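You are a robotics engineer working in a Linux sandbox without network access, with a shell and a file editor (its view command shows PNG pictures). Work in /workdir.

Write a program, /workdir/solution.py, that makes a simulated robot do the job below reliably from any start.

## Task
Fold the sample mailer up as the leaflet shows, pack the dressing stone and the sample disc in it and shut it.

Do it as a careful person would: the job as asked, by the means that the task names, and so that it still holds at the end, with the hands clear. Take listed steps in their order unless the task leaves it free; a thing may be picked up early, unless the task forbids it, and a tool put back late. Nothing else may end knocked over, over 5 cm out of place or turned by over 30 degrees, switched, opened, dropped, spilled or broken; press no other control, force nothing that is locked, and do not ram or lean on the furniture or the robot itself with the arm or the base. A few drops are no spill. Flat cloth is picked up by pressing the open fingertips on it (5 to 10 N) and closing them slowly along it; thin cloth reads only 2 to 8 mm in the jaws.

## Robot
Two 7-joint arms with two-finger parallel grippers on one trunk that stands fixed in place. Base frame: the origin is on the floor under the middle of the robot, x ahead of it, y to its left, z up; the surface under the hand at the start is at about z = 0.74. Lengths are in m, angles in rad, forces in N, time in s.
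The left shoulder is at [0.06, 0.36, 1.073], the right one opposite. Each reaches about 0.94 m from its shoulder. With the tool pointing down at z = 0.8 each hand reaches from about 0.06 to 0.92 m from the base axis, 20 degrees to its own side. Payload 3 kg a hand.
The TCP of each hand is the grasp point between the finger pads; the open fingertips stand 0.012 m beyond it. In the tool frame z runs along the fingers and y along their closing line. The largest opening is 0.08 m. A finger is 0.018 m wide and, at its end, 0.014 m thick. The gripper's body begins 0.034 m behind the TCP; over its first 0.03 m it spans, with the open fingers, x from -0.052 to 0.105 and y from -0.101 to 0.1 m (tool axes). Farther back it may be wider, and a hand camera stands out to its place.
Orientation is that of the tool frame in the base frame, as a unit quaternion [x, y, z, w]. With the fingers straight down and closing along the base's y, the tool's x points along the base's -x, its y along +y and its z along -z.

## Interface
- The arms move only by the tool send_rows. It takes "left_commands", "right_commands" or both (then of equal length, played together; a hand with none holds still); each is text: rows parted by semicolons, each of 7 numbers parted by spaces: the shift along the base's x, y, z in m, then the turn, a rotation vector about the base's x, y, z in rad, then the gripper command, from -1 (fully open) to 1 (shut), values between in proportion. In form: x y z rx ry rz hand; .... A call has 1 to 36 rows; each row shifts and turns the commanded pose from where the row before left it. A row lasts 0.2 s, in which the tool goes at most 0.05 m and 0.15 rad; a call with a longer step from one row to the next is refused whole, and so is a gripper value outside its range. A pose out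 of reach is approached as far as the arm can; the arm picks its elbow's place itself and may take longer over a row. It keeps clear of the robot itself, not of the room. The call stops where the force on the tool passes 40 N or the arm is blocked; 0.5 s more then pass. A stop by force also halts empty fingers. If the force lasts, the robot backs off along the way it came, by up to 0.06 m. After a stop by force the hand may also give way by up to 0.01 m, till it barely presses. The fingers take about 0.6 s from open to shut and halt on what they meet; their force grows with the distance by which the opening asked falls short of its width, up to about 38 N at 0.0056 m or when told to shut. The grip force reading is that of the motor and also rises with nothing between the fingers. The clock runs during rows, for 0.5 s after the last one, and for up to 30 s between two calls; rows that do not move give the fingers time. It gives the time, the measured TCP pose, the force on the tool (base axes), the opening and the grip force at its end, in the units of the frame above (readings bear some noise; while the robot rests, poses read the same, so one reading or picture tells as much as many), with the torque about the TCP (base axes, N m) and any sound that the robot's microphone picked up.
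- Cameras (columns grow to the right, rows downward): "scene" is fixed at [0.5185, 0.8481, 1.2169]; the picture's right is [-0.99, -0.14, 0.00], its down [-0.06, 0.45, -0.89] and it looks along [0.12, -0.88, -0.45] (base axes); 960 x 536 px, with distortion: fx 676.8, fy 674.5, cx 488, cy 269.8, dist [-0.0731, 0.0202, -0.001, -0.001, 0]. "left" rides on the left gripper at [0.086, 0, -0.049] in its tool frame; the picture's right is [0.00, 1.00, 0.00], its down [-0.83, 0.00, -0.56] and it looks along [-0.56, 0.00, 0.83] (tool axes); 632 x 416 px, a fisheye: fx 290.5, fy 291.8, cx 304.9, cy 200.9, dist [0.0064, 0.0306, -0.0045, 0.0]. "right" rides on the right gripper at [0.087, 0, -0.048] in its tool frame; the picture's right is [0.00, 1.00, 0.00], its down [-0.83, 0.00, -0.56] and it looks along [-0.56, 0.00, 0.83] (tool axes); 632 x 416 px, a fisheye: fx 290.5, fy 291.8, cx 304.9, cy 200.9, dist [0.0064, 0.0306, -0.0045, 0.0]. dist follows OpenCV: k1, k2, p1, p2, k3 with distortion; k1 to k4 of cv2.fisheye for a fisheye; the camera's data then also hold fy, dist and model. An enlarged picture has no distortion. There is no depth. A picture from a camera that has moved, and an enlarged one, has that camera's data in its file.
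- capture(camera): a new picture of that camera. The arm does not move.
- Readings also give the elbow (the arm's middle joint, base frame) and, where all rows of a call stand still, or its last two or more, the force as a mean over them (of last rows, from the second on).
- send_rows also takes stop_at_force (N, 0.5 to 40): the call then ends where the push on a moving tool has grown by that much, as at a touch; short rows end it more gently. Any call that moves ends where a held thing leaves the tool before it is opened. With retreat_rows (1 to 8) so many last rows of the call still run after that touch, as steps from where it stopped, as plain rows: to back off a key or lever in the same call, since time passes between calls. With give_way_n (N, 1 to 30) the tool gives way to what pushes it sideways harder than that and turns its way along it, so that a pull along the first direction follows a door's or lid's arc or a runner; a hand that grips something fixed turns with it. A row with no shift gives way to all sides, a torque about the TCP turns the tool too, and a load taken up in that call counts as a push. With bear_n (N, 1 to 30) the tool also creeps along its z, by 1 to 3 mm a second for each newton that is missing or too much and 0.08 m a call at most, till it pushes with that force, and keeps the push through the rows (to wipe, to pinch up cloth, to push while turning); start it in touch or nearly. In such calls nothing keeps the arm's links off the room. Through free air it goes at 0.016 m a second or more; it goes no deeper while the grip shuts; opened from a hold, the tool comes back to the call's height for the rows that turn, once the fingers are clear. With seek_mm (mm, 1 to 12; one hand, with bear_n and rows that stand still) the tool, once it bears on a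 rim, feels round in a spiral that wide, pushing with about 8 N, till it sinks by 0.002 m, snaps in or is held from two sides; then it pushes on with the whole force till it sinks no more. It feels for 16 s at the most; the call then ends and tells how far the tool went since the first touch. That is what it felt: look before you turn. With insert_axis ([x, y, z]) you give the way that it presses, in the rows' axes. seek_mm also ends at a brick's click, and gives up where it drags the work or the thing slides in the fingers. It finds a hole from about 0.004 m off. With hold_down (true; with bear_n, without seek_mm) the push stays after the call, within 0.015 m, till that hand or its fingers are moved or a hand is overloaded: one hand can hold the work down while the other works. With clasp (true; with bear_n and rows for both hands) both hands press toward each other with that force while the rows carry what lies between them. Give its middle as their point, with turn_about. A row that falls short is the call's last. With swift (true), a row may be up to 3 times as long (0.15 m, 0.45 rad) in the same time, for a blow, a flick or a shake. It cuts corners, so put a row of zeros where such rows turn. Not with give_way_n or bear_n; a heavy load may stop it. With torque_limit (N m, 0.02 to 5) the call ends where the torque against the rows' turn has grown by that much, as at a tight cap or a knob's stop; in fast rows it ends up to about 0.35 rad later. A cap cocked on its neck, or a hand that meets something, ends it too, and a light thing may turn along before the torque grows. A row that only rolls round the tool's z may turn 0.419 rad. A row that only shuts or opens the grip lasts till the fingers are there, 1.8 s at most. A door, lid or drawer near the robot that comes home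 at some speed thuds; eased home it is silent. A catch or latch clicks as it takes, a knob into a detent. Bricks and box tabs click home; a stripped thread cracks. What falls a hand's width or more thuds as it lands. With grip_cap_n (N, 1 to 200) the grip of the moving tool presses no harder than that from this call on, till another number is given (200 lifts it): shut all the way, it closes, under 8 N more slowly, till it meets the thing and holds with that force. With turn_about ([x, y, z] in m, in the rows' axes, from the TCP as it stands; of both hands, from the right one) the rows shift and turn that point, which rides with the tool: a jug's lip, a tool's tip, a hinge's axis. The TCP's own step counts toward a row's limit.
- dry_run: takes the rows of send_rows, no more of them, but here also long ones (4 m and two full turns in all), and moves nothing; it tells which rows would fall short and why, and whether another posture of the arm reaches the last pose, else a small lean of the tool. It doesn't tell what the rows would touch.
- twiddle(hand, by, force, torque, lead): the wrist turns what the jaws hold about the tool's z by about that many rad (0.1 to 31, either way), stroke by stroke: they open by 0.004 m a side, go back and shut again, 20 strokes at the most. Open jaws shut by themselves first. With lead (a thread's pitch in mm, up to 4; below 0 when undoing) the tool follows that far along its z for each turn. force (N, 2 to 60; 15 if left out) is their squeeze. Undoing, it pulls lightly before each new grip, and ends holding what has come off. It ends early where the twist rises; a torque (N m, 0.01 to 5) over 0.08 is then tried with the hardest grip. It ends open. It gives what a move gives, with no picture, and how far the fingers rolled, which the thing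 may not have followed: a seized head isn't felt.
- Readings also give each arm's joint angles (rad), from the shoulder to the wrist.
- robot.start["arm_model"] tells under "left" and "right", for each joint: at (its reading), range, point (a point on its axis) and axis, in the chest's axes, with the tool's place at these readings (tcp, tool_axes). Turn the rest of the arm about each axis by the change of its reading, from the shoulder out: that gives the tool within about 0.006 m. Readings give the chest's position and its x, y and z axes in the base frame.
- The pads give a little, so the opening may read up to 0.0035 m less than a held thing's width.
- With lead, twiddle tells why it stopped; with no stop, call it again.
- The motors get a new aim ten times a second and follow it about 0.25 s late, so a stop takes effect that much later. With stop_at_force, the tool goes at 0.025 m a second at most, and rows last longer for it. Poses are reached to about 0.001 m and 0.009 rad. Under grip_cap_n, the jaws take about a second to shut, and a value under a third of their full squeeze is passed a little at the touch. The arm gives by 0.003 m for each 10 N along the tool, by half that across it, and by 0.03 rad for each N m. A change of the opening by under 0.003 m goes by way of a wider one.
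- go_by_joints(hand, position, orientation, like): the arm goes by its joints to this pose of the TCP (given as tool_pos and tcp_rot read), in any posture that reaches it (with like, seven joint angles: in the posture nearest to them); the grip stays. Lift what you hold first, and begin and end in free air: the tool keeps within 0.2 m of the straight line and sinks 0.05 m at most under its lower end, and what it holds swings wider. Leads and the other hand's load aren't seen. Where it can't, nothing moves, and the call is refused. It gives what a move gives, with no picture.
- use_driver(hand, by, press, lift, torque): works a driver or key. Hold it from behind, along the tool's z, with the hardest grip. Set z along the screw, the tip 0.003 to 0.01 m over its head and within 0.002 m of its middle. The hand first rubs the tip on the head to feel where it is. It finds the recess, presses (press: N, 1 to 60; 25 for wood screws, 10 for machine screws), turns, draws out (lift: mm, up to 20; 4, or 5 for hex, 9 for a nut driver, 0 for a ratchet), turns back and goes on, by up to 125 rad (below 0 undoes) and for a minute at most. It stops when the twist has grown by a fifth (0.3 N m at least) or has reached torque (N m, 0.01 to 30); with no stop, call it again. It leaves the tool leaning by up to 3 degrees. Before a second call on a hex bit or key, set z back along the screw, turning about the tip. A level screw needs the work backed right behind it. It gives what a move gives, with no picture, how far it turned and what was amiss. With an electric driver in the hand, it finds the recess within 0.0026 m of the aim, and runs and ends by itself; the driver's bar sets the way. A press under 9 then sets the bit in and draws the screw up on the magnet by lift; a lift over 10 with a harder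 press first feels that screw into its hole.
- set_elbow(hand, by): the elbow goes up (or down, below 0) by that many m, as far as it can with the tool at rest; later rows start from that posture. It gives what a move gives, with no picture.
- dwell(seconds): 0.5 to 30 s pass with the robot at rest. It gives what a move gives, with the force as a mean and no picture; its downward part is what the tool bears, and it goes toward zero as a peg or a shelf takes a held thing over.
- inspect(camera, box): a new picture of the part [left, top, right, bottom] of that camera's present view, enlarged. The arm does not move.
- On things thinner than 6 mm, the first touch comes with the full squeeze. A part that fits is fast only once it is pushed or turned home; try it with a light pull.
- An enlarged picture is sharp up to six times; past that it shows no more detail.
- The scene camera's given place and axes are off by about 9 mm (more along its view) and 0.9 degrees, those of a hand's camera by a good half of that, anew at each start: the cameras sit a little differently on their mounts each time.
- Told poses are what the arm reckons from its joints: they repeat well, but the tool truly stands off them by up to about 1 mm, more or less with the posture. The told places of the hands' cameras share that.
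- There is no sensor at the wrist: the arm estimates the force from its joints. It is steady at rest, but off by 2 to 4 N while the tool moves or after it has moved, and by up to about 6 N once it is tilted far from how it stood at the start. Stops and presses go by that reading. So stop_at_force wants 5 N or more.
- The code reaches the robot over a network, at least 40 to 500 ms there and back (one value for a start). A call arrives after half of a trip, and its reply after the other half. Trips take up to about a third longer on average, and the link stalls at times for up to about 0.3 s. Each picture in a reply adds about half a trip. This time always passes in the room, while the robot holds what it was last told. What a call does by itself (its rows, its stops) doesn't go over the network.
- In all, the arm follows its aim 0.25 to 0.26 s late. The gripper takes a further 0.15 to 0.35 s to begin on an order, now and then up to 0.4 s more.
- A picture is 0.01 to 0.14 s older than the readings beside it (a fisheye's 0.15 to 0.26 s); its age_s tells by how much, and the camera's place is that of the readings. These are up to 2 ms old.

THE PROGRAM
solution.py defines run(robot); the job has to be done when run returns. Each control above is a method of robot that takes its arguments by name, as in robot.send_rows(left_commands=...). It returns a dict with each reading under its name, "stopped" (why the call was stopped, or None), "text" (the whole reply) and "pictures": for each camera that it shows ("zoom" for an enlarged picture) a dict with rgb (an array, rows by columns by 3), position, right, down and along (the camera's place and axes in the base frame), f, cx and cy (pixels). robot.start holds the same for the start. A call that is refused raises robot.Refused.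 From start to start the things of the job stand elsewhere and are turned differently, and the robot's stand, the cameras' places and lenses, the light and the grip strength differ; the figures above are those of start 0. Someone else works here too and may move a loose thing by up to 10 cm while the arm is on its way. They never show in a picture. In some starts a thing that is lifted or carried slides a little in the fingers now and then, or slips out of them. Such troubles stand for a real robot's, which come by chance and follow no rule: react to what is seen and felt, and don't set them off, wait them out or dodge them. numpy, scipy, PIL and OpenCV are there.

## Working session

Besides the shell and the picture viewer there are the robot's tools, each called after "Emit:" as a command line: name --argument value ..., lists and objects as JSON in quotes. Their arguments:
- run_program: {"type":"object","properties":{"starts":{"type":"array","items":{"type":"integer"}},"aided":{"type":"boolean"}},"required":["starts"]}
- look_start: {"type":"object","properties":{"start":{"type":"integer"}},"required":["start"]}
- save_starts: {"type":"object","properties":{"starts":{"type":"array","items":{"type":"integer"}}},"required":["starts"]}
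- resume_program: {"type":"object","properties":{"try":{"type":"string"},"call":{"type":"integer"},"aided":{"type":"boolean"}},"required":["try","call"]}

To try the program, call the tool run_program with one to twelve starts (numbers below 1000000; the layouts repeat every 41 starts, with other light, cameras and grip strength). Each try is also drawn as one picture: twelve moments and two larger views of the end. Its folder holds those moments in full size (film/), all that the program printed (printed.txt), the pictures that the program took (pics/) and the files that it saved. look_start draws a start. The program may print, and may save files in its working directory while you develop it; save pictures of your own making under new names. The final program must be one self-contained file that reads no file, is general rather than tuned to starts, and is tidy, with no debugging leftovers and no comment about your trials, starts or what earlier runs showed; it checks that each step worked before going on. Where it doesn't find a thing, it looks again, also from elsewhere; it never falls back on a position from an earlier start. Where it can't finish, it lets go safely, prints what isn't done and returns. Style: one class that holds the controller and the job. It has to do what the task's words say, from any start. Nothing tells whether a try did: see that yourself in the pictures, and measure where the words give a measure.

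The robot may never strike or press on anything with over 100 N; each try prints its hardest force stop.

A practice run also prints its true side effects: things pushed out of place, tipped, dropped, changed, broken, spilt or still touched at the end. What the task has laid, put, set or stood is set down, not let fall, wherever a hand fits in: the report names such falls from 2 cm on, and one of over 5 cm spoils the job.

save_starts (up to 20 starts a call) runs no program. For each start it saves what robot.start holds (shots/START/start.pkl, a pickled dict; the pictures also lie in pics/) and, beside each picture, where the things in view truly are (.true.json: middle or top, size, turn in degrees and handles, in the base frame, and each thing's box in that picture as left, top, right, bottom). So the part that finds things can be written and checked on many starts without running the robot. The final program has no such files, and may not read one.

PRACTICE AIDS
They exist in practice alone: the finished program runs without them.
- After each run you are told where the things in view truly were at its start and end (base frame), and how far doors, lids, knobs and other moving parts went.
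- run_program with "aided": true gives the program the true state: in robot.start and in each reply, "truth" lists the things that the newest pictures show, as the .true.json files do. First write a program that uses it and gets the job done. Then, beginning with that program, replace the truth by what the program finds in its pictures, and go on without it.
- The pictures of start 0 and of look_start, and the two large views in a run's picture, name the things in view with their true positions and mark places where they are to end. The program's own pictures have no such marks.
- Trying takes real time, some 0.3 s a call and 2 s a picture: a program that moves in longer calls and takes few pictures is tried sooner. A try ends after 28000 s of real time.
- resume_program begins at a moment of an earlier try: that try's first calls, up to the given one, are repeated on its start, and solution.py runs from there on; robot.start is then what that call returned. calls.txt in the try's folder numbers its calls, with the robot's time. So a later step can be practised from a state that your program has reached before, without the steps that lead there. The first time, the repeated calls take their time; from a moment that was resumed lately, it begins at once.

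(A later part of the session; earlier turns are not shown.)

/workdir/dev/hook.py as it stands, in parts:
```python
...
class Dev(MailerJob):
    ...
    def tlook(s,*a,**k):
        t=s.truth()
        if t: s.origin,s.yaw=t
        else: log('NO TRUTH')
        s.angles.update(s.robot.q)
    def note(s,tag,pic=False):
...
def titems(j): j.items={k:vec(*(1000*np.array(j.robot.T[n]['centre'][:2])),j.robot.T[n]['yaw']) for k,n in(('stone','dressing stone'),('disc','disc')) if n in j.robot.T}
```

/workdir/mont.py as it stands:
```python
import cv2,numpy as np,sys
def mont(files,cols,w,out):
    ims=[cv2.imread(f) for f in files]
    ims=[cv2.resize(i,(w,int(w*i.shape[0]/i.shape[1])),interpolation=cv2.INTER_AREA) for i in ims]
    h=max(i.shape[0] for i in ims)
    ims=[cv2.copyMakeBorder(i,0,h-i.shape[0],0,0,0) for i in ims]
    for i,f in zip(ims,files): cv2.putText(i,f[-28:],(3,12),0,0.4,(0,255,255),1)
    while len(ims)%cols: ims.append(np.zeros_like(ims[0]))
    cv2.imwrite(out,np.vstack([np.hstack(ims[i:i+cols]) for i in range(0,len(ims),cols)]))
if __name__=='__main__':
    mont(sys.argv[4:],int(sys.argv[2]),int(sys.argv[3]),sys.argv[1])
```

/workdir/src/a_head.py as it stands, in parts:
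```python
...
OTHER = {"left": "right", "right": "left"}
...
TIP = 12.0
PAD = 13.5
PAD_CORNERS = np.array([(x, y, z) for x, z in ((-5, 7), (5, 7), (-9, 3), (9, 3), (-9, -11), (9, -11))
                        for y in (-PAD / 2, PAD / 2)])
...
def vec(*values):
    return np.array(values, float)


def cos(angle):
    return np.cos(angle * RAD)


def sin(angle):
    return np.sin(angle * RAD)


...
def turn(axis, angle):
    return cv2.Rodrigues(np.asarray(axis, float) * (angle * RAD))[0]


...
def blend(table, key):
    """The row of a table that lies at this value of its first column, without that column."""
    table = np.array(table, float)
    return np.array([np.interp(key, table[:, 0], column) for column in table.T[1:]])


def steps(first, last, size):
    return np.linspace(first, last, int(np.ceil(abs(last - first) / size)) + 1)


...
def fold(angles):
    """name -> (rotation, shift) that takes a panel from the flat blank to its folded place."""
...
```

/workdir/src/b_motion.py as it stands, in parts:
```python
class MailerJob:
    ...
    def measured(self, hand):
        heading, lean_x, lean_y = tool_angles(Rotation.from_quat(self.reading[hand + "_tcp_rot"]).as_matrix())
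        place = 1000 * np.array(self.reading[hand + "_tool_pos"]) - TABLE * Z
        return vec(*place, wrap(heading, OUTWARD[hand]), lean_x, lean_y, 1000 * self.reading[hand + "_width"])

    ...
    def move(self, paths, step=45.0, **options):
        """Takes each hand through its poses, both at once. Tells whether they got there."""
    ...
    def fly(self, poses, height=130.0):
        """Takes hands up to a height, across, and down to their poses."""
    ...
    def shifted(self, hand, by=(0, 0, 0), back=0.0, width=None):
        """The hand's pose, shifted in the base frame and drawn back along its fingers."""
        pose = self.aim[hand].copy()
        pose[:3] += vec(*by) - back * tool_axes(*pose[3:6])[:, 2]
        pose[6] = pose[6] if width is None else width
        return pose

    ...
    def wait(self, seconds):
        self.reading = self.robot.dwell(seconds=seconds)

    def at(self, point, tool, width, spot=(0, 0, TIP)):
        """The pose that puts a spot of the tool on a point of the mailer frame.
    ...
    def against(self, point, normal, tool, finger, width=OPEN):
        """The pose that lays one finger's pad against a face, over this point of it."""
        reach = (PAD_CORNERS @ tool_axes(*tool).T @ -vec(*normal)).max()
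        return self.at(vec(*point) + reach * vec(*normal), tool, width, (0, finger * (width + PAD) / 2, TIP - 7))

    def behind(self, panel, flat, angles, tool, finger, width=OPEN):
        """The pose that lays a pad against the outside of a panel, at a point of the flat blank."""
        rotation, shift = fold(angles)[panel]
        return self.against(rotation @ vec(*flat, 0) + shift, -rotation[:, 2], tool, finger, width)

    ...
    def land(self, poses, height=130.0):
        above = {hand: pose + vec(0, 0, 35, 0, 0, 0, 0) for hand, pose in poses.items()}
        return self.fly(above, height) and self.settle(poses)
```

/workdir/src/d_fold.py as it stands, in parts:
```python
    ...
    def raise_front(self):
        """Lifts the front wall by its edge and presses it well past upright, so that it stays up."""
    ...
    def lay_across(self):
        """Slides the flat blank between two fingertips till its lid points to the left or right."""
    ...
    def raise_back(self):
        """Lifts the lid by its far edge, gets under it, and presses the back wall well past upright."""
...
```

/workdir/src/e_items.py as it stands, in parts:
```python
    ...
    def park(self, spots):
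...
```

```bash
cd /workdir && cat src/d_fold.py src/e_items.py dev/hook.py mk.sh last.sh
```

```text
    # ------------------------------------------------------------------ folding

    def raise_front(self):
        """Lifts the front wall by its edge and presses it well past upright, so that it stays up."""
        worker = "right" if cos(self.yaw) > 0 else "left"
        holder = OTHER[worker]
        self.side = 1 if worker == "right" else -1
        edge, tool = (0, OPEN / 2 + PAD, TIP), (180, 0, 1.5)
        self.land({holder: self.against((30, 22, -1.5), Z, (90, 0, 30), 0),
                   worker: self.at((-25, -121, -1.5), tool, OPEN, edge)})
        skim = self.measured(worker)[2] - self.aim[worker][2] - 0.3
        self.move({worker: [self.at((-25, v, skim), tool, OPEN, edge) for v in (-121, -108)]}, step=1.5)

        def push(angle):
            radius, lean = blend([(0, 54, 1.5), (60, 53, 1.5), (90, 51, 1.5), (140, 50, -12)], angle)
            height = skim + radius * sin(angle) + max(0, -1.5 * cos(angle))
            return self.at((-25, -54 - radius * cos(angle) - 1.5 * sin(angle), height), (180, 0, lean), OPEN, edge)

        self.move({worker: [push(a) for a in (*steps(2, 30, 2.5), *steps(35, 125, 7), *steps(129, 144, 3))]})
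        self.note("over")
        self.wait(10)
        self.note("held")
        self.move({worker: [push(a) for a in steps(135, 68, 8)]})
        self.move({hand: self.shifted(hand, (0, 0, 100)) for hand in HANDS})
        self.note("free")

    def pinch_front(self, hand, u, lean=0.0):
        """Takes the front wall between the fingers, with the camera toward the mailer's left."""
        tool = (180, -lean, 0)
        v = -54 - 25 * cos(self.angles["front"])
        self.fly({hand: self.at((u, v, 50), tool, 50, (0, 0, 50))})
        self.move({hand: self.at((u, v, 50), tool, 50, (0, 0, 0))}, step=15)
        self.grip(hand, 0)
        self.origin += turn(Z, self.yaw) @ (0, v + 54, 0)

    def drag(self, hand, place, yaw):
        """Slides the pinched mailer over the table to a new place and heading."""
        start, path = self.aim[hand].copy(), []
        swing = wrap(yaw - self.yaw)
        shift = vec(*place, 0) - self.origin
        for part in steps(0, 1, 1 / max(abs(swing) / 5, np.linalg.norm(shift) / 15, 1)):
            tcp = self.origin + part * shift + turn(Z, part * swing) @ (start[:3] - self.origin)
            lean = turn(Z, part * swing) @ (*start[4:6], 0)
            path.append(vec(*(tcp + 3 * Z), start[3] + part * swing, *lean[:2], 0))
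        self.move({hand: path + [path[-1] - vec(0, 0, 3, 0, 0, 0, 0)]})
        self.origin, self.yaw = vec(*place, 0), yaw

    def let_go(self, hand):
        self.grip(hand, 40)
        self.move({hand: self.shifted(hand, back=60)}, step=25)

    def rest(self, *hands):
        return self.fly({hand: vec(450, 330 * np.sign(OUTWARD[hand]), 230, OUTWARD[hand] * 1.5, 0, 0, OPEN)
                         for hand in hands})

    def in_corner(self, corner, place, yaw, slack, height):
        """The pose with the shut fingertips in an inner corner of the flat blank."""
        u, v, way_u, way_v = corner
        stand_off = vec(7 * abs(cos(yaw)) + PAD * abs(sin(yaw)), 7 * abs(sin(yaw)) + PAD * abs(cos(yaw))) + slack
        spot = turn(Z, yaw) @ (u + way_u * stand_off[0], v + way_v * stand_off[1], 0)
        return vec(*(place + spot[:2]), height + TIP, 180, 0, 0, 0)

    def lay_across(self):
        """Slides the flat blank between two fingertips till its lid points to the left or right."""
        plans = []
        for goal, s, far, order in itertools.product((0, 180), (1, -1), ((139.3, 55), (79.5, 216)), (1, -1)):
            swing = wrap(goal - self.yaw)
            shift = self.bench - self.origin[:2]
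            parts = steps(0, 1, 8 / (8 + np.linalg.norm(shift) + 3.5 * abs(swing)))
            way = [(self.origin[:2] + part * shift, self.yaw + part * swing) for part in parts]
            corners = dict(zip(HANDS[::order], ((s * 139.3, -55, s, -1), (-s * far[0], far[1], -s, 1))))
            tips = {hand: np.array([self.in_corner(corners[hand], *stage, 0, 0)[:2] for stage in way])
                    for hand in HANDS}
            stretch = max(np.linalg.norm(tips[hand] - (60, 4 * OUTWARD[hand]), axis=1).max() for hand in HANDS)
            apart = (tips["left"] - tips["right"])[:, 1].min()
            plans.append((min(790 - stretch, (apart - 120) / 2, 50) - abs(swing) / 10, way, corners))
        margin, way, corners = max(plans, key=lambda plan: plan[0])
        self.note("plan %.0f %s" % (margin, corners))
        self.land({hand: self.in_corner(corners[hand], *way[0], 6, -1.5) for hand in HANDS})
        skim = {hand: self.measured(hand)[2] - TIP + 1.3 for hand in HANDS}
        self.note("skim %s" % skim)
        self.move({hand: [self.in_corner(corners[hand], *way[0], slack, skim[hand]) for slack in (6, 6, 1.5)]
                   for hand in HANDS}, step=3)
        for i in range(0, len(way), 12):
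            self.move({hand: [self.in_corner(corners[hand], *stage, 1.5, skim[hand]) for stage in way[i:i + 12]] for hand in HANDS})
            self.origin, self.yaw = vec(*way[i:i + 12][-1][0], 0), way[i:i + 12][-1][1]
            self.note("slid %s" % np.array([self.measured(h)[2] - self.aim[h][2] for h in HANDS]))
        self.move({hand: [self.in_corner(corners[hand], *way[-1], 6, z) for z in (4, 40, 80)] for hand in HANDS})

    def raise_back(self):
        """Lifts the lid by its far edge, gets under it, and presses the back wall well past upright."""
        worker = "left" if cos(self.yaw) > 0 else "right"
        holder = OTHER[worker]
        self.side = -1 if worker == "left" else 1
        edge, tool = (0, OPEN / 2 + PAD, TIP), (0, 0, -1.5)
        self.land({holder: self.against((168, 0, -1.5), Z, (0, 25, 0), 0),
                   worker: self.at((40, 281, -1.5), tool, OPEN, edge)})
        skim = self.measured(worker)[2] - self.aim[worker][2] - 0.3
        self.note("land %.1f" % skim)
        self.move({worker: [self.at((40, v, skim), tool, OPEN, edge) for v in (281, 269)]}, step=1.5)
        self.note("pre")
        for v, z, step in ((266, 15, 2), (258, 45, 4), (241, 80, 8), (210, 125, 12), (165, 165, 15), (115, 185, 15), (70, 190, 15)):
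            self.move({worker: self.at((40, v, z), tool, OPEN, edge)}, step=step)
            self.note("lift")
        self.wait(2)
        self.move({worker: [self.at((40, v, z), tool, OPEN, edge) for v, z in ((165, 165), (225, 125), (275, 110))]}, step=20)
        self.note("rel", True)

        def push(angle):
            along, lean = blend([(10, 215, 72), (33, 165, 72), (50, 115, 72), (70, 85, 66), (90, 70, 55), (141, 56, 50)], angle)
            return self.behind("back", (30, 54 + along), {"back": angle}, (90, 0, lean), 0, 0)

        self.move({worker: [self.at((30, 300, 130), (90, 0, 72), 0), self.at((30, 280, 85), (90, 0, 72), 0)]})
        self.note("under", True)
        self.move({worker: [push(a) for a in steps(33, 90, 5)]}, step=15)
        self.note("90", True)
        self.move({worker: [push(a) for a in (*steps(95, 125, 6), *steps(129, 141, 3))]})
        self.note("141", True)
        self.move({holder: self.shifted(holder, back=60)}, step=20)
        self.fly({holder: self.at((30, -150, 125), (270, 0, -30), 0)}, 170)
        self.note("front of tuck", True)

        def lift(bend):
            rotation, shift = fold({"back": 139, "lid": bend})["tuck"]
            return self.against(rotation @ (30, 262, 3) + shift, rotation[:, 2], (270, 0, -30), 0, 0)

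        self.move({holder: [lift(b) for b in steps(5, -52, 5)]})
        self.note("lid back", True)
        self.wait(6)
        self.move({holder: [self.at((30, -110, 215), (270, 0, -30), 0)]}, step=20)
        self.move({worker: [push(a) for a in steps(135, 85, 7)] + [self.at((30, 120, 70), (90, 0, 62), 0), self.at((30, 230, 110), (90, 0, 62), 0)]})
        self.note("free", True)

    # ------------------------------------------------------------------ the stone and the disc

    def park(self, spots):
        hands = {"stone": "right", "disc": "left"}
        wide = {"stone": 56, "disc": OPEN}
        grasp = {hands[n]: vec(*self.items[n][:2], TIP + 5, wrap(self.items[n][2], 1.5 * OUTWARD[hands[n]], 180) if n == "stone" else 180, 0, 0, wide[n]) for n in spots}
        self.fly({h: p + vec(0, 0, 30, 0, 0, 0, 0) for h, p in grasp.items()})
        self.move(grasp, step=12)
        self.move({h: self.shifted(h, width=0) for h in grasp})
        self.note("items held")
        self.fly({hands[n]: vec(*spots[n], TIP + 25, 1.5 * OUTWARD[hands[n]], 0, 0, 0) for n in spots}, 70)
        self.move({h: self.shifted(h, (0, 0, -19)) for h in grasp}, step=6)
        self.move({hands[n]: self.shifted(hands[n], width=wide[n]) for n in spots})
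        self.move({h: self.shifted(h, (0, 0, 90)) for h in grasp})

import json,pickle,builtins
np.set_printoptions(precision=1,suppress=True,linewidth=200)
def log(*a):
    with open('log.txt','a') as f: builtins.print(*a,file=f)
NAMES={'front wall':'front','back wall':'back','lid':'lid','tuck flap':'tuck'}
for s_,w_ in((1,'right'),(-1,'left')):
    for a_,b_ in(('front ear',)*2,('back ear',)*2,('outer wall','outer'),('wall top','top'),('inner wall','inner'),('lid wing','wing')): NAMES[w_+' '+a_]=(b_,s_)
def short(n): return n if isinstance(n,str) else 'RL'[n[1]<0]+''.join(w[0] for w in n[0].split())
class Spy:
    def __init__(s,r): s.r=r; s.start=r.start; s.Refused=r.Refused; s.T={}; s.q={}; s.n=0; s.seen={}; s.take(r.start)
    def take(s,r):
        if r.get('truth'):
            s.fresh={t['name'].replace('sample mailer ','').replace('sample ',''):t for t in r['truth']}; s.T.update(s.fresh)
            for n,t in s.fresh.items():
                if n in NAMES: s.q[NAMES[n]]=t['now']; s.seen[NAMES[n]]=s.n
    def __getattr__(s,name):
        def call(**kw):
            r=getattr(s.r,name)(**kw); s.n+=1; s.take(r)
            if name=='send_rows':
                ex=[l[:230] for l in r['text'].split('\n') if not l.startswith(('left_','right_','chest','t:','left joints','right joints','stops so'))]
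                if ex: log('TEXT #%d'%s.n,ex)
            return r
        return call
def proj(cam,P):
    P=np.asarray(P,float)-np.asarray(cam['position']); z=P@cam['along']; return cam['f']*(P@cam['right'])/z+cam['cx'],cam['f']*(P@cam['down'])/z+cam['cy']
class Dev(MailerJob):
    scam=None
    def truth(s):
        T=fold(s.robot.q); a=[];b=[]
        for n,t in s.robot.fresh.items():
            if n in NAMES: R,d=T[NAMES[n]]; a.append(R@PANELS[NAMES[n]][1]+d); b.append(t['pivot'])
            if n=='mailer': a.append((0,0,0)); b.append(t['centre'])
        if len(a)<3: return None
        a=np.array(a)[:,:2]@(1,1j); b=1000*np.array(b)[:,:2]@(1,1j); r=((b-b.mean())*np.conj(a-a.mean())).sum(); r/=abs(r); o=b.mean()-r*a.mean()
        return vec(o.real,o.imag,0),np.angle(r)/RAD
    def tlook(s,*a,**k):
        t=s.truth()
        if t: s.origin,s.yaw=t
        else: log('NO TRUTH')
        s.angles.update(s.robot.q)
    def note(s,tag,pic=False):
        o=f"#{s.robot.n} {tag} t={s.reading['t']:.0f} "+' '.join(f"{short(n)}{'=' if s.robot.seen[n]==s.robot.n else '~'}{s.robot.q[n]:.0f}" for n in PANELS if abs(s.robot.q.get(n,0))>1.5 and n not in getattr(s,'quiet',()))
        t=s.truth() if s.robot.T else None
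        if t: o+=f" d={(turn(Z,-s.yaw)@(t[0]-s.origin))[:2]} {wrap(t[1]-s.yaw):.1f} tilt{s.robot.T['mailer']['tilt']}"
        for h in HANDS:
            F=turn(Z,-s.yaw)@s.reading[h+'_ft_force']
            if np.linalg.norm(F)>5: o+=f" |{h[0]} e={turn(Z,-s.yaw)@(s.measured(h)-s.aim[h])[:3]} F={np.round(F).astype(int)}"
            if abs(s.measured(h)[6]-s.aim[h][6])>1: o+=f" {h[0]}w={s.measured(h)[6]:.1f}"
        log(o)
        if pic and PICS:
            if s.scam is None: s.scam=(s.robot.start.get('pictures') or {}).get('scene') or s.robot.capture(camera='scene')['pictures']['scene']
            P=(s.origin+(0,0,TABLE+70))/1000; u=proj(s.scam,P); k=s.scam['f']*0.3/np.linalg.norm(P-s.scam['position'])
            s.robot.inspect(camera='scene',box=[int(max(0,u[0]-k)),int(max(0,u[1]-k*.56)),int(min(960,u[0]+k)),int(min(536,u[1]+k*.56))])
PICS=True
def titems(j): j.items={k:vec(*(1000*np.array(j.robot.T[n]['centre'][:2])),j.robot.T[n]['yaw']) for k,n in(('stone','dressing stone'),('disc','disc')) if n in j.robot.T}
#!/bin/bash
# usage: mk.sh <<< "python body using j"
cd /workdir; (cat src/*.py dev/hook.py; echo "def run(robot):"; echo "    j=Dev(Spy(robot))"; sed 's/^/    /') > solution.py; python3 -m py_compile solution.py
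#!/bin/bash
# usage: last.sh npics cols width
cd /workdir; date +%T; d=$(ls -d runs/* | tail -1); echo $d; cat $d/log.txt 2>/dev/null; tail -5 $d/printed.txt
[ -n "$1" ] && python3 mont.py m.jpg ${2:-2} ${3:-700} $(ls $d/pics/*.png | tail -$1)
```

```bash
cd /workdir && cat dev/model.py dev/lib.py | head -200; ls runs; cat runs/021_start16/log.txt | tail -30
```

```text
import sys; sys.path.insert(0,'dev')
from lib import *
from scipy.spatial import ConvexHull
def blank():
    P={}
    def add(name,parent,at,out,pts): P[name]=(parent,A(*at,1.5),np.cross(A(*out,0),Z),np.array(pts,float))
    def sym(half): return half+[(-u,v) for u,v in half[::-1]]
    add('base',None,(0,0),(1,0),sym([(93.3,-54),(93.3,54)]))
    add('front','base',(0,-54),(0,-1),sym([(90,-114.4),(90,-54)]))
    add('back','base',(0,54),(0,1),sym([(90,54),(90,115)]))
    add('lid','back',(0,115),(0,1),sym([(83,115),(83,219.6)]))
    add('tuck','lid',(0,219.6),(0,1),sym([(79.5,219.6),(79.5,254),(77,264),(69.5,271.5),(59.5,274)]))
    for s in(1,-1):
        m=lambda pts:[(s*u,v) for u,v in pts][::s]
        for w,f in(('front',-1),('back',1)):
            add((w+' ear',s),w,(s*90,0),(s,0),m([(90+d,f*(54+a)) for d,a in[(0,2.5),(49.3,6.5),(49.3,43),(24,57),(0,58.5)]][::f]))
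        add(('outer',s),'base',(s*93.3,0),(s,0),m([(93.3,-55),(154.3,-55),(154.3,55),(93.3,55)]))
        add(('top',s),('outer',s),(s*154.3,0),(s,0),m([(154.3,-51),(161.1,-51),(161.1,51),(154.3,51)]))
        add(('inner',s),('top',s),(s*161.1,0),(s,0),m([(161.1,-51),(220.5,-48),(220.5,48),(161.1,51)]))
        add(('wing',s),'lid',(s*82,0),(s,0),m([(82+d,115+a) for a,d in[(3.5,0),(4.5,9),(9,19),(16,28),(26,38),(36,46),(47,53),(82,53),(99,3),(99,0)]]))
    return P
PAN=blank()
def place(q):
    T={None:(np.eye(3),np.zeros(3))}
    for n,(par,at,ax,_) in PAN.items():
        R,t=T[par]; r=rot(ax,q.get(n,0)); T[n]=(R@r,t+R@(at-r@at))
    return T
def samples(poly,st=4):
    pts=[a+(b-a)*t for a,b in zip(poly,np.roll(poly,-1,0)) for t in np.linspace(0,1,int(np.linalg.norm(b-a)/2.5)+2)]
    lo,hi=poly.min(0),poly.max(0)
    pts+=[A(u,v) for u in np.arange(lo[0],hi[0],st) for v in np.arange(lo[1],hi[1],st) if cv2.pointPolygonTest(poly.astype('f4'),(u,v),False)>0]
    return np.c_[np.array(pts),np.full(len(pts),1.5)]
SM={n:samples(p[3]) for n,p in PAN.items()}
def cloud(q,names=None,skip=()):
    T=place(q); return np.vstack([SM[n]@T[n][0].T+T[n][1] for n in (names or PAN) if n not in skip])
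def hull(v):
    v=np.array([(x,y,12-h) for x,y,h in v],float); e=np.unique(np.round(ConvexHull(v).equations,5),axis=0); return v,e
def prism(xh,y0,y1): return hull([(x,y,h) for x,h in xh for y in(y0,y1)])
PAD=prism([(-5,0),(5,0),(9,4),(-9,4),(9,18),(-9,18)],0,13.5)
FIN=hull([(x,y,h) for x in(-10,10) for y,h in[(3,18),(14,18),(25,35),(25,46),(3,46)]])
cyl=lambda r,h0,h1,x0=0:hull([(x0+r*np.cos(a),r*np.sin(a),h) for a in np.arange(12)*np.pi/6 for h in(h0,h1)])
BODY=[prism([(-15,46),(15,46),(-25,60),(25,60),(-31,75),(31,75),(-31,112),(31,112)],-100,100),prism([(-54,57),(0,57),(0,97),(-54,97)],-15,15),
 prism([(100,61),(113,83),(92,97),(78,75)],-22,22),prism([(92,97),(85,86),(30,115),(30,130)],-15,15),cyl(45,112,300),prism([(-70,140),(0,140),(0,200),(-70,200)],-30,30)]
def sdf(e,P): return (P@e[:,:3].T+e[:,3]).max(1)
def clear(p,R,o,P,pad=(1,-1)):
    "clearance of points P from the hand with TCP p; pad: which pads count"
    Q=(P-p)@R; Q=Q[np.abs(Q[:,1])<135]
    if not len(Q): return 40
    c=[sdf(e,Q).min() for v,e in BODY]
    for f in(1,-1):
        F=Q*A(1,f,1)-A(0,o/2,0); c.append(sdf(FIN[1],F).min())
        if f in pad: c.append(sdf(PAD[1],F).min())
    return min(c)
def verts(p,R,o):
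    return [v@R.T+p for v in [v for v,e in BODY]+[(v+A(0,o/2,0))*A(1,f,1) for v in(FIN[0],PAD[0]) for f in(1,-1)]]
def skin(p,R,o):
    out=[]
    for v in verts(p,R,o):
        for s in ConvexHull(v).simplices:
            for i in range(3):
                a,b=v[s[i]],v[s[i-1]]; out+=[a+(b-a)*t for t in np.linspace(0,1,int(np.linalg.norm(b-a)/15)+2)]
    return np.unique(np.round(out),axis=0)
def touching(P,n,R,o,f):
    "TCP so that pad f rests on the plane through P with normal n, its middle over P"
    v=(PAD[0]-A(0,6.75,5))*A(1,f,1); return P+n*(-(v@R.T@n)).max()-R@A(0,f*(o/2+6.75),5)
def draw(q,hands,views=((0,90),(0,0),(90,0)),k=1.0,size=420):
    out=[]
    for az,el in views:
        V=rot(X,el)@rot(Z,-az); im=np.full((size,size,3),255,'u1'); T=place(q); items=[]
        for n,pn in PAN.items(): items.append((np.c_[pn[3],np.full(len(pn[3]),1.5)]@T[n][0].T+T[n][1],(30,110,200)))
        for i,h in enumerate(hands): items+=[(v,((200,60,0),(0,140,0))[i%2]) for v in verts(*h)]
        for v,c in items:
            w=v@V.T; xy=np.c_[size/2+k*w[:,0],size*(0.5 if el>60 else 0.85)-k*w[:,2]].astype('i4'); cv2.polylines(im,[cv2.convexHull(xy)],True,c,1,cv2.LINE_AA)
        out.append(im)
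    return np.hstack(out)
import numpy as np, cv2, json, time, pickle
from scipy.spatial.transform import Rotation as Rot, Slerp
np.set_printoptions(precision=4,suppress=True,linewidth=200)
D=np.pi/180
import builtins
def log(*a):
    with open('log.txt','a') as f: builtins.print(*a,file=f)
def A(*a): return np.array(a,float)
def unit(v): v=np.asarray(v,float); return v/np.linalg.norm(v)
def rot(axis,deg): return Rot.from_rotvec(unit(axis)*deg*D).as_matrix()
X,Y,Z=np.eye(3)
DOWN=np.diag([-1.,1,-1])
def project(cam,P):
    P=np.asarray(P,float)-np.asarray(cam['position'])
    x=P@np.asarray(cam['right']);y=P@np.asarray(cam['down']);z=P@np.asarray(cam['along'])
    k=cam.get('dist')
    if cam.get('model')=='fisheye':
        r=np.hypot(x,y)+1e-12; t=np.arctan2(r,z); t2=t*t
        s=t*(1+t2*(k[0]+t2*(k[1]+t2*(k[2]+t2*k[3]))))/r; a,b=x*s,y*s
    else:
        z=np.maximum(z,1e-6); a,b=x/z,y/z
        if k is not None:
            r2=a*a+b*b; s=1+r2*(k[0]+r2*(k[1]+r2*k[4]))
            a,b=a*s+2*k[2]*a*b+k[3]*(r2+2*a*a),b*s+k[2]*(r2+2*b*b)+2*k[3]*a*b
    return np.stack([cam['f']*a+cam['cx'],cam.get('fy',cam['f'])*b+cam['cy']],-1)
class Bot:
    def __init__(s,robot):
        s.robot=robot; s.r=robot.start; s.T={}; s.note(s.r)
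        s.p={};s.R={};s.g={}
        for h in('left','right'):
            s.sync(h); s.g[h]=float(np.clip(1-s.r[h+'_width']/0.04,-1,1))
    def note(s,r):
        if 'left_tool_pos' in r: s.r=r
        s.fresh={t['name'].replace('sample mailer ','').replace('sample ',''):t for t in r.get('truth') or []}
        s.T.update(s.fresh); return r
    def pos(s,h): return np.array(s.r[h+'_tool_pos'],float)
    def ori(s,h): return Rot.from_quat(s.r[h+'_tcp_rot']).as_matrix()
    def sync(s,h): s.p[h]=s.pos(h); s.R[h]=s.ori(h)
    def line(s,h,p=None,R=None,g=None,v=0.04,w=0.14,n=None):
        p0,R0=s.p[h],s.R[h]
        p=p0 if p is None else np.asarray(p,float); R=R0 if R is None else R; g=s.g[h] if g is None else g
        rv=Rot.from_matrix(R@R0.T).as_rotvec()
        n=n or max(1,int(np.ceil(max(np.linalg.norm(p-p0)/v,np.linalg.norm(rv)/w))))
        return [(p0+(p-p0)*i/n,Rot.from_rotvec(rv*i/n).as_matrix()@R0,g) for i in range(1,n+1)]
    def play(s,paths,**kw):
        n=max(len(v) for v in paths.values()); fine={h:[] for h in paths}; last={h:(s.p[h],s.R[h]) for h in paths}
        for i in range(n):
            nx={h:v[min(i,len(v)-1)] for h,v in paths.items()}
            d={h:(nx[h][0]-last[h][0],Rot.from_matrix(nx[h][1]@last[h][1].T).as_rotvec()) for h in paths}
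            k=max(1,*[int(np.ceil(max(np.linalg.norm(a)/0.048,np.linalg.norm(w)/0.145))) for a,w in d.values()])
            for h in paths:
                fine[h]+=[(last[h][0]+d[h][0]*j/k,Rot.from_rotvec(d[h][1]*j/k).as_matrix()@last[h][1],nx[h][2]) for j in range(1,k+1)]; last[h]=nx[h]
        paths=fine; n=max(len(v) for v in paths.values())
        for i0 in range(0,n,36):
            arg={}
            for h,path in paths.items():
                rows=[]
                for i in range(i0,min(n,i0+36)):
                    p,R,g=path[min(i,len(path)-1)]
                    dp=np.round(p-s.p[h],4)
                    rows.append(' '.join('%.6f'%x for x in (*dp,*Rot.from_matrix(R@s.R[h].T).as_rotvec(),g)))
                    s.p[h],s.R[h],s.g[h]=s.p[h]+dp,R,g
                arg[h+'_commands']='; '.join(rows)
            r=s.note(s.robot.send_rows(**arg,**kw))
            if r['stopped']:
                log('STOPPED',r['stopped'][:80])
                for h in ('left','right'): s.sync(h)
                return r
            for h in paths:
                if np.linalg.norm(s.pos(h)-s.p[h])>0.012 or Rot.from_matrix(s.ori(h)@s.R[h].T).magnitude()>0.08:
                    log('SHORT',h,s.pos(h)-s.p[h],r[h+'_joint angles']); s.sync(h)
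            ex=[l for l in r['text'].split('\n') if not l.startswith(('left_','right_','chest','t:','left joints','right joints','stops so'))]
            if ex: log('TEXT',ex)
        return r
    def go(s,h,p=None,R=None,g=None,v=0.04,w=0.14,n=None,**kw):
        return s.play({h:s.line(h,p,R,g,v,w,n)},**kw)
    def cap(s,c): return s.note(s.robot.capture(camera=c))['pictures'][c]
    def zoom(s,P,rad=0.15,c='scene'):
        cam=s.robot.start['pictures'].get('scene') if s.robot.start.get('pictures') else None
        if cam is None:
            if not hasattr(s,'scam'): s.scam=s.cap('scene')
            cam=s.scam
        u=project(cam,P); k=cam['f']*rad/np.linalg.norm(np.asarray(P)-cam['position'])
        H,W=cam['rgb'].shape[:2]
        box=[int(max(0,u[0]-k)),int(max(0,u[1]-k*.56)),int(min(W,u[0]+k)),int(min(H,u[1]+k*.56))]
        return s.note(s.robot.inspect(camera='scene',box=box))['pictures']['zoom']
    def frame(s):
        m=s.T['mailer']; c=A(*m['centre'][:2],0.74); a=m['yaw']
        s.O=c; s.M=rot(Z,a)
    def W(s,u,v,z): return s.O+s.M@A(u,v,z)/1000
    def L(s,p): return s.M.T@(np.asarray(p)-s.O)*1000
    def show(s,tag,hs=('left','right')):
        ab=lambda n:''.join(w[0] for w in n.split()) if n!='lid' else n
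        o=f"{tag} t={s.r['t']} "+' '.join(f"{ab(n)}={t['now']:.0f}" for n,t in sorted(s.fresh.items()) if abs(t.get('now',0))>0.5)
        m=s.fresh.get('mailer')
        if m: o+=f" M={np.round(s.L(m['centre']),0)} {m['yaw']} {m['tilt']}"
        for h in hs: o+=f" |{h[0]} err={np.round(s.M.T@(s.pos(h)-s.p[h])*1000,1)} F={np.round(s.M.T@s.r[h+'_ft_force'],1)}"
        snd=[] and [l for l in s.r['text'].split('\n') if 'sound' in l or 'hear' in l or 'click' in l]
        log(o,*snd)
def hand(camdeg,lean=0,leandeg=0):
    "tool axes in mailer frame: camera side toward camdeg, top leaning toward leandeg"
    return rot(rot(Z,leandeg)@Y,lean)@rot(Z,camdeg-180)@DOWN
class Exp(Bot):
    def pose(b,P,R,pt=(0,0,12),g=1): return (b.W(*(A(*P)-R@A(*pt))),b.M@R,g)
    def to(b,h,P,R,pt=(0,0,12),g=1,v=40,**kw): return b.go(h,*b.pose(P,R,pt,g),v=v/1000,**kw)
    def at(b,h,pt=(0,0,12)): return b.L(b.pos(h)+b.ori(h)@A(*pt)/1000)
    def touch(b,h,u,v,z,R,pt=(0,0,12),g=1,deep=1.5):
        b.to(h,(u,v,z+30),R,pt,g); b.play({h:[b.pose((u,v,zz),R,pt,g) for zz in (z+20,z+12,z+7,*np.linspace(z+4,z-deep,int(5+deep)))]}); return b.at(h,pt)[2]
def side(R,d): return np.sign(R[:,1]@A(*d))
def gw(w): return 1-w/40
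004_start19
005_start24
006_start24
007_start24
008_start24
009_start24
010_start24
011_start24
012_start24
013_start24
014_start24
015_start39
016_start39
017_start39
018_start39
019_start39
020_start39
021_start16
022_start16
#3 items held t=6  d=[ 0.  -0.1] 0.0 tilt0 lw=55.4 rw=31.3
#7 plan 43 {'left': (-139.3, -55, -1, -1), 'right': (79.5, 216, 1, 1)} t=13  d=[0. 0.] 0.0 tilt0
#9 skim {'left': np.float64(1.5999999999999546), 'right': np.float64(1.4999999999999318)} t=18  d=[-0.1  0.1] 0.0 tilt0 |r e=[-0.1 -0.3  1.7] F=[ 4 -2  3]
#11 slid [ 0.5 -0. ] t=23  d=[-3.2  6.5] 2.3 tilt0
#12 slid [-0.2 -0. ] t=26  d=[-3.4  7.9] 3.1 tilt0
#13 slid [ 0.3 -0.2] t=29  d=[-3.9  7.2] 3.4 tilt0
#14 slid [ 0.1 -0.3] t=31  d=[-4.   5.9] 3.2 tilt0 |r e=[ 1.   0.8 -0.3] F=[ 2  6 -1]
TEXT ['stopped in row 9 (right hand): the force on the tool passed its limit at 40 N (the readings are from after the stop); the commanded pose is now the measured one']
#19 over t=48  d=[-0.6  7.3] 0.6 tilt0
#20 held t=58  d=[-0.6  7.3] 0.6 tilt0
#22 free t=62  d=[-0.7  7.3] 0.6 tilt0
#24 land 1.2 t=70 Ro=-6 Rt=-5 Ri=-3 d=[ 0.8 -0.2] 0.3 tilt1 |r e=[-0.6 -0.7  1.5] F=[3 3 4]
#25 pre t=72 Ro=-7 Rt=-5 Ri=-3 d=[ 2.5 -6. ] 0.0 tilt1
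#26 lift t=74 Ro=-7 Rt=-4 Ri=-3 d=[ 3.6 -9.1] 0.2 tilt1
#27 lift t=76 Ro=-8 Rt=-4 Ri=-2 d=[  4.4 -15.2] 1.2 tilt1
#28 lift t=78 Ro=-7 Rt=-4 Ri=-2 d=[  4.6 -15.1] 1.1 tilt1
#29 lift t=80 Ro=-7 Rt=-4 Ri=-2 d=[  4.6 -15.1] 1.1 tilt1
#30 lift t=81 Ro=-7 Rt=-4 Ri=-2 d=[  4.6 -15.1] 1.1 tilt1
#31 lift t=82 Ro=-7 Rt=-4 Ri=-2 d=[  4.6 -15.1] 1.1 tilt1
#32 lift t=84 Ro=-7 Rt=-4 Ri=-2 d=[  4.6 -15.1] 1.1 tilt1
#34 rel t=90 Ro=-7 Rt=-4 Ri=-2 d=[  4.6 -15. ] 1.1 tilt1
#36 under t=95 Ro=-7 Rt=-4 Ri=-2 d=[  4.5 -14.5] 1.0 tilt1
#38 90 t=100 Ro=-7 Rt=-4 Ri=-2 d=[  4.5 -14.5] 1.0 tilt1
#40 141 t=103 Ro=-7 Rt=-5 Ri=-2 d=[  4.6 -14.7] 1.1 tilt1
#43 front of tuck t=110  d=[  4.7 -14.9] 1.0 tilt0
#45 lid back t=113  d=[  4.7 -14.9] 1.0 tilt0
#49 free t=125  d=[  4.7 -14.9] 1.0 tilt0
```

View /workdir/start0/pics/000_scene.png

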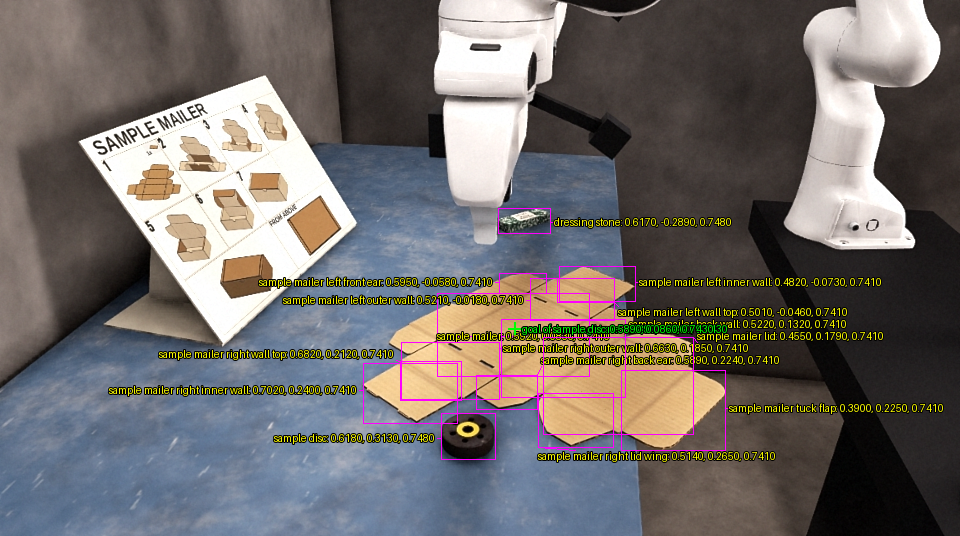

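```bash
cd /workdir && python3 - <<'E'
import re
p='src/a_head.py'; s=open(p).read()
s=s.replace("((-5, 7), (5, 7), (-9, 3), (9, 3), (-9, -11), (9, -11))","((-8, 7), (8, 7), (-9, 6), (9, 6), (-9, -11), (9, -11))")
open(p,'w').write(s)
E
./mk.sh <<'E'
j.bench=vec(580,0); j.tlook(); titems(j); j.park({'stone':(590,-450),'disc':(590,450)}); j.tlook(); j.lay_across(); j.tlook(); j.note('B'); j.raise_front(); j.tlook(); j.note('F'); j.raise_back()
E
```

```text
(no output)
```

Emit:
run_program --starts '[16]' --aided true

```text
start 16: the program ran to its end; ended at 124 s after 50 calls; force stops 0; side effects: none; picture: runs/023_start16/film.png
truly, at the start (base frame, m): sample mailer middle [0.529, 0.054, 0.741], turned -108.0 degrees; dressing stone middle [0.575, -0.263, 0.748], turned 28.0 degrees; sample mailer inside top [0.533, 0.053, 0.743], turned -108.0 degrees; sample disc middle [0.755, 0.285, 0.748], turned 93.0 degrees; sample mailer right inner wall middle [0.471, -0.128, 0.741], turned to 0.0 degrees (shut 90.0, open 0.0); sample mailer right wall top middle [0.481, -0.096, 0.741], turned to 0.0 degrees (shut 90.0, open 0.0); sample mailer left front ear middle [0.485, 0.188, 0.741], turned to -0.0 degrees (shut 90.0, open 0.0); sample mailer right outer wall middle [0.492, -0.064, 0.741], turned to -0.0 degrees (shut 90.0, open 0.0); sample mailer right back ear middle [0.574, -0.079, 0.741], turned to 0.0 degrees (shut 90.0, open 0.0); sample mailer left wall top middle [0.577, 0.205, 0.741], turned to 0.0 degrees (shut 90.0, open 0.0); sample mailer left inner wall middle [0.588, 0.236, 0.741], turned to 0.0 degrees (shut 90.0, open 0.0); sample mailer left outer wall middle [0.567, 0.172, 0.741], turned to -0.0 degrees (shut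 90.0, open 0.0); sample mailer right front ear middle [0.416, -0.029, 0.741], turned to -0.0 degrees (shut 90.0, open 0.0); sample mailer right lid wing middle [0.658, -0.096, 0.741], turned to 0.0 degrees (shut 90.0, open 0.0); sample mailer front wall middle [0.449, 0.08, 0.741], turned to 0.0 degrees (shut 90.0, open 0.0); sample mailer left back ear middle [0.643, 0.137, 0.741], turned to 0.0 degrees (shut 90.0, open 0.0)
truly, at the end (base frame, m): sample mailer middle [0.544, 0.09, 0.742], turned -151.0 degrees; dressing stone middle [0.59, -0.45, 0.748], turned 45.0 degrees; sample mailer inside top [0.546, 0.087, 0.743], turned -151.0 degrees; sample disc middle [0.59, 0.45, 0.748], turned 48.0 degrees; sample mailer tuck flap middle [0.659, -0.118, 0.788], turned to 0.1 degrees (shut 90.0, open 0.0); sample mailer right lid wing middle [0.532, -0.104, 0.76], turned to 1.1 degrees (shut 90.0, open 0.0); sample mailer front wall middle [0.516, 0.142, 0.771], turned to 80.4 degrees (shut 90.0, open 0.0); sample mailer lid middle [0.623, -0.054, 0.76], turned to 20.7 degrees (shut 90.0, open 0.0); sample mailer left front ear middle [0.615, 0.197, 0.77], turned to -1.0 degrees (shut 90.0, open 0.0); sample mailer right front ear middle [0.416, 0.087, 0.77], turned to -1.0 degrees (shut 90.0, open 0.0); sample mailer back wall middle [0.585, 0.016, 0.742], turned to -0.2 degrees (shut 90.0, open 0.0); sample mailer left outer wall middle [0.653, 0.15, 0.742], turned to 0.0 degrees (shut 90.0, open 0.0); sample mailer right back ear middle [0.485, -0.037, 0.742], turned to 1.2 degrees (shut 90.0, open 0.0); sample mailer right outer wall middle [0.436, 0.03, 0.742], turned to 0.4 degrees (shut 90.0, open 0.0); sample mailer left back ear middle [0.684, 0.072,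 0.742], turned to 0.2 degrees (shut 90.0, open 0.0); sample mailer left wall top middle [0.682, 0.166, 0.742], turned to 0.0 degrees (shut 90.0, open 0.0)
truly, parts that move: sample mailer right inner wall turns from 90 (shut) to 0 (open) degrees: 0 at the start, -0.4 to 0.8 on the way, -0.4 at the end; sample mailer right wall top turns from 90 (shut) to 0 (open) degrees: 0 at the start, -0.2 to 0.6 on the way, 0.6 at the end; sample mailer left front ear turns from 90 (shut) to 0 (open) degrees: -0 at the start, -4.8 to 0.2 on the way, -1 at the end; sample mailer right outer wall turns from 90 (shut) to 0 (open) degrees: -0 at the start, -0.8 to 2.4 on the way, 0.4 at the end; sample mailer right back ear turns from 90 (shut) to 0 (open) degrees: 0 at the start, 0 to 2.6 on the way, 1.2 at the end; sample mailer left wall top turns from 90 (shut) to 0 (open) degrees: 0 at the start, 0 to 0.1 on the way, 0 at the end; sample mailer left inner wall turns from 90 (shut) to 0 (open) degrees: 0 at the start, 0 to 0 on the way, 0 at the end; sample mailer left outer wall turns from 90 (shut) to 0 (open) degrees: -0 at the start, -0 to 0.4 on the way, 0 at the end
```

```bash
cd /workdir && ./last.sh 6 3 520
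```

```text
16:21:40
runs/023_start16
#3 items held t=5  d=[ 0.  -0.1] 0.0 tilt0 lw=55.4 rw=31.6
#7 plan 43 {'left': (-139.3, -55, -1, -1), 'right': (79.5, 216, 1, 1)} t=11  d=[0. 0.] 0.0 tilt0
#9 skim {'left': np.float64(1.5999999999999546), 'right': np.float64(1.5999999999999546)} t=17  d=[-0.1  0.1] 0.0 tilt0 |l e=[0.  0.2 1.8] F=[ 0 -2  5]
#11 slid [-0.1  0.2] t=22  d=[-2.8  6.2] 2.3 tilt0
#12 slid [0.1 0.3] t=24  d=[-3.5  8. ] 2.9 tilt0
#13 slid [ 0.1 -0.4] t=28  d=[-2.3  7.3] 3.7 tilt0 |r e=[ 0.3  0.5 -0.4] F=[ 2  5 -3]
#14 slid [ 0.3 -0.3] t=29  d=[-2.8  5.4] 3.2 tilt0 |r e=[ 1.5  0.8 -0.3] F=[ 4  6 -2]
#15 B t=31  d=[0. 0.] 0.0 tilt0
#19 over t=47 front=136 Rfe=-3 Lfe=-3 d=[-1.5  5.4] 0.7 tilt0 |l e=[-1.1  0.4  3.3] F=[ 2 -2  7] |r e=[-1.8  3.3  5. ] F=[1 8 9]
#20 held t=57 front=137 Rfe=-5 Lfe=-5 d=[-1.5  5.3] 0.7 tilt0 |l e=[-1.   0.5  2.9] F=[ 2 -1  6] |r e=[-1.8  3.1  5. ] F=[1 7 9]
#22 free t=61 front=81 d=[-1.1  4.2] 0.7 tilt0
#22 F t=61 front=81 d=[0. 0.] 0.0 tilt0
#24 land 0.8 t=68 front=81 d=[-0.  -0.1] 0.0 tilt0 |l e=[0.  0.  4.6] F=[ 2 -3 14]
#25 pre t=71 front=81 d=[ 0.1 -1. ] 0.2 tilt0 |l e=[ 0.1 -0.5  4.6] F=[ 2 -4 14] |r e=[-0.7  4.2  1.1] F=[-2 11 -1] rw=78.5
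#26 lift t=73 front=81 lid=3 d=[ 0.1 -2.6] 0.5 tilt0 |l e=[ 0.2 -0.9  4.5] F=[ 3 -6 15] |r e=[-1.8  4.8  1.1] F=[-3 13 -1] rw=78.2
#27 lift t=75 front=81 back=3 lid=10 tuck=7 d=[ 0.3 -3.5] 0.7 tilt0 |l e=[ 0.4 -1.4  4.5] F=[ 4 -7 14] |r e=[-1.6  5.7  1.5] F=[-3 15  0] rw=77.9
#28 lift t=77 front=81 lid=26 tuck=13 d=[ 0.5 -4.7] 0.8 tilt1 |l e=[ 0.5 -1.6  4.8] F=[ 4 -7 15] |r e=[-1.9  5.   2.6] F=[-3 12  4] rw=78.2
#29 lift t=78 front=81 lid=46 tuck=9 d=[ 0.8 -4.7] 0.8 tilt1 |l e=[ 0.5 -1.6  4.8] F=[ 4 -6 15] |r e=[-0.2  2.   1.5] F=[-2  7  1]
#30 lift t=80 front=81 lid=18 d=[ 0.3 -3.4] 0.8 tilt0 |l e=[ 0.1 -0.6  4.4] F=[ 3 -4 14]
#31 lift t=81 front=81 lid=18 d=[ 0.3 -3.2] 0.8 tilt0 |l e=[ 0.1 -0.5  4.4] F=[ 2 -3 13]
#32 lift t=82 front=81 lid=18 d=[ 0.1 -2.9] 0.6 tilt0 |l e=[-0.  -0.4  4.4] F=[ 3 -3 14]
#34 rel t=88 front=81 lid=18 d=[ 0.1 -3. ] 0.7 tilt0 |l e=[-0.  -0.3  4.4] F=[ 2 -4 14]
#36 under t=94 front=81 lid=18 d=[ 0.1 -2.7] 0.7 tilt0 |l e=[-0.1 -0.2  4.4] F=[ 3 -3 14]
#38 90 t=99 front=80 lid=27 d=[ 14.6 -57.6] 16.6 tilt0 |l e=[-0.6  0.4  4.7] F=[ 1 -2 14] |r e=[0.1 1.  0.9] F=[ 4  6 -2]
#40 141 t=102 front=80 lid=27 Rbe=3 Ro=2 Rw=3 d=[ 29.5 -88. ] 25.7 tilt2 |l e=[ 2.2 -1.7  3.7] F=[ 7 -5 13] |r e=[-5.3  8.1  4. ] F=[-9 15  4]
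#43 front of tuck t=108 front=80 lid=21 d=[  33.2 -102.6] 25.1 tilt0
#45 lid back t=112 front=80 lid=21 d=[  33.1 -102.7] 25.0 tilt0
#49 free t=124 front=80 lid=21 d=[  33.3 -102.7] 25.1 tilt0
```

```bash
cd /workdir && python3 - <<'E'
p='src/d_fold.py'; s=open(p).read()
i=s.index("    def raise_back(self):")
s=s[:i]+'''    def raise_back(self):
        """Lifts the lid by its far edge, gets under it, and presses the back wall well past upright."""
        worker = "left" if cos(self.yaw) > 0 else "right"
        holder = OTHER[worker]
        self.side = -1 if worker == "left" else 1

        def tip(v, z, lean):
            return self.at((35, v, z), (90, 0, lean), 0, (-9, 0, TIP))

        def push(angle):
            return self.behind("back", (35, 107), {"back": angle}, (90, 0, np.interp(angle, (70, 141), (54, 45))), 0, 0)

        def open_lid(bend):
            rotation, shift = fold({"back": 139, "lid": bend})["tuck"]
            return self.against(rotation @ (35, 258, 3) + shift, rotation[:, 2], (270, 0, -45), 0, 0)

        self.land({holder: self.against((168, 0, -1.5), Z, (0, 25, 0), 0), worker: tip(281, -1.5, -1.5)})
        skim = self.measured(worker)[2] - self.aim[worker][2] - 0.3
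        self.note("land %.1f" % skim)
        self.move({worker: [tip(v, skim, -1.5) for v in (281, 269)]}, step=1.5)
        self.note("pre")
        arc = [(0, 154, -1.5), (6, 153, 0), (12, 151, 8), (18, 147, 22), (24, 140, 42), (30, 132, 58)]
        for part in (steps(0.6, 6, 0.8), steps(7.5, 12, 1.5), steps(13.5, 18, 1.5), steps(19.5, 24, 1.5), steps(25.5, 30, 1.5)):
            self.move({worker: [tip(115 + r * cos(a), skim + r * sin(a), lean) for a in part for r, lean in [blend(arc, a)]]})
            self.note("lift")
        for p in ((215, 85, 66), (195, 100, 72), (160, 100, 72), (135, 90, 70), (112, 72, 62), (92, 59, 54)):
            self.move({worker: tip(*p)}, step=9)
            self.note("in")
        self.move({worker: [push(a) for a in steps(70, 90, 7)]})
        self.note("90", True)
        self.move({worker: [push(a) for a in (*steps(95, 125, 6), *steps(129, 143, 3))]})
        self.note("141", True)
        self.move({holder: self.shifted(holder, back=60)}, step=20)
        self.fly({holder: open_lid(25) - np.r_[turn(Z, self.yaw) @ (0, 30, 0), 0, 0, 0, 0]}, 130)
        self.note("front of tuck", True)
        self.move({holder: [open_lid(b) for b in steps(25, -52, 5)]})
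        self.note("lid back", True)
        self.wait(6)
        self.move({holder: [self.at((35, -110, 225), (270, 0, -45), 0)]}, step=20)
        self.move({worker: [push(a) for a in steps(135, 85, 7)] + [tip(110, 62, 54), tip(220, 90, 54)]}, step=20)
        self.note("free", True)

'''
open(p,'w').write(s)
E
./mk.sh <<'E'
j.robot.capture(camera='scene'); j.tlook(); j.note('F'); j.raise_back()
E
```

```text
(no output)
```

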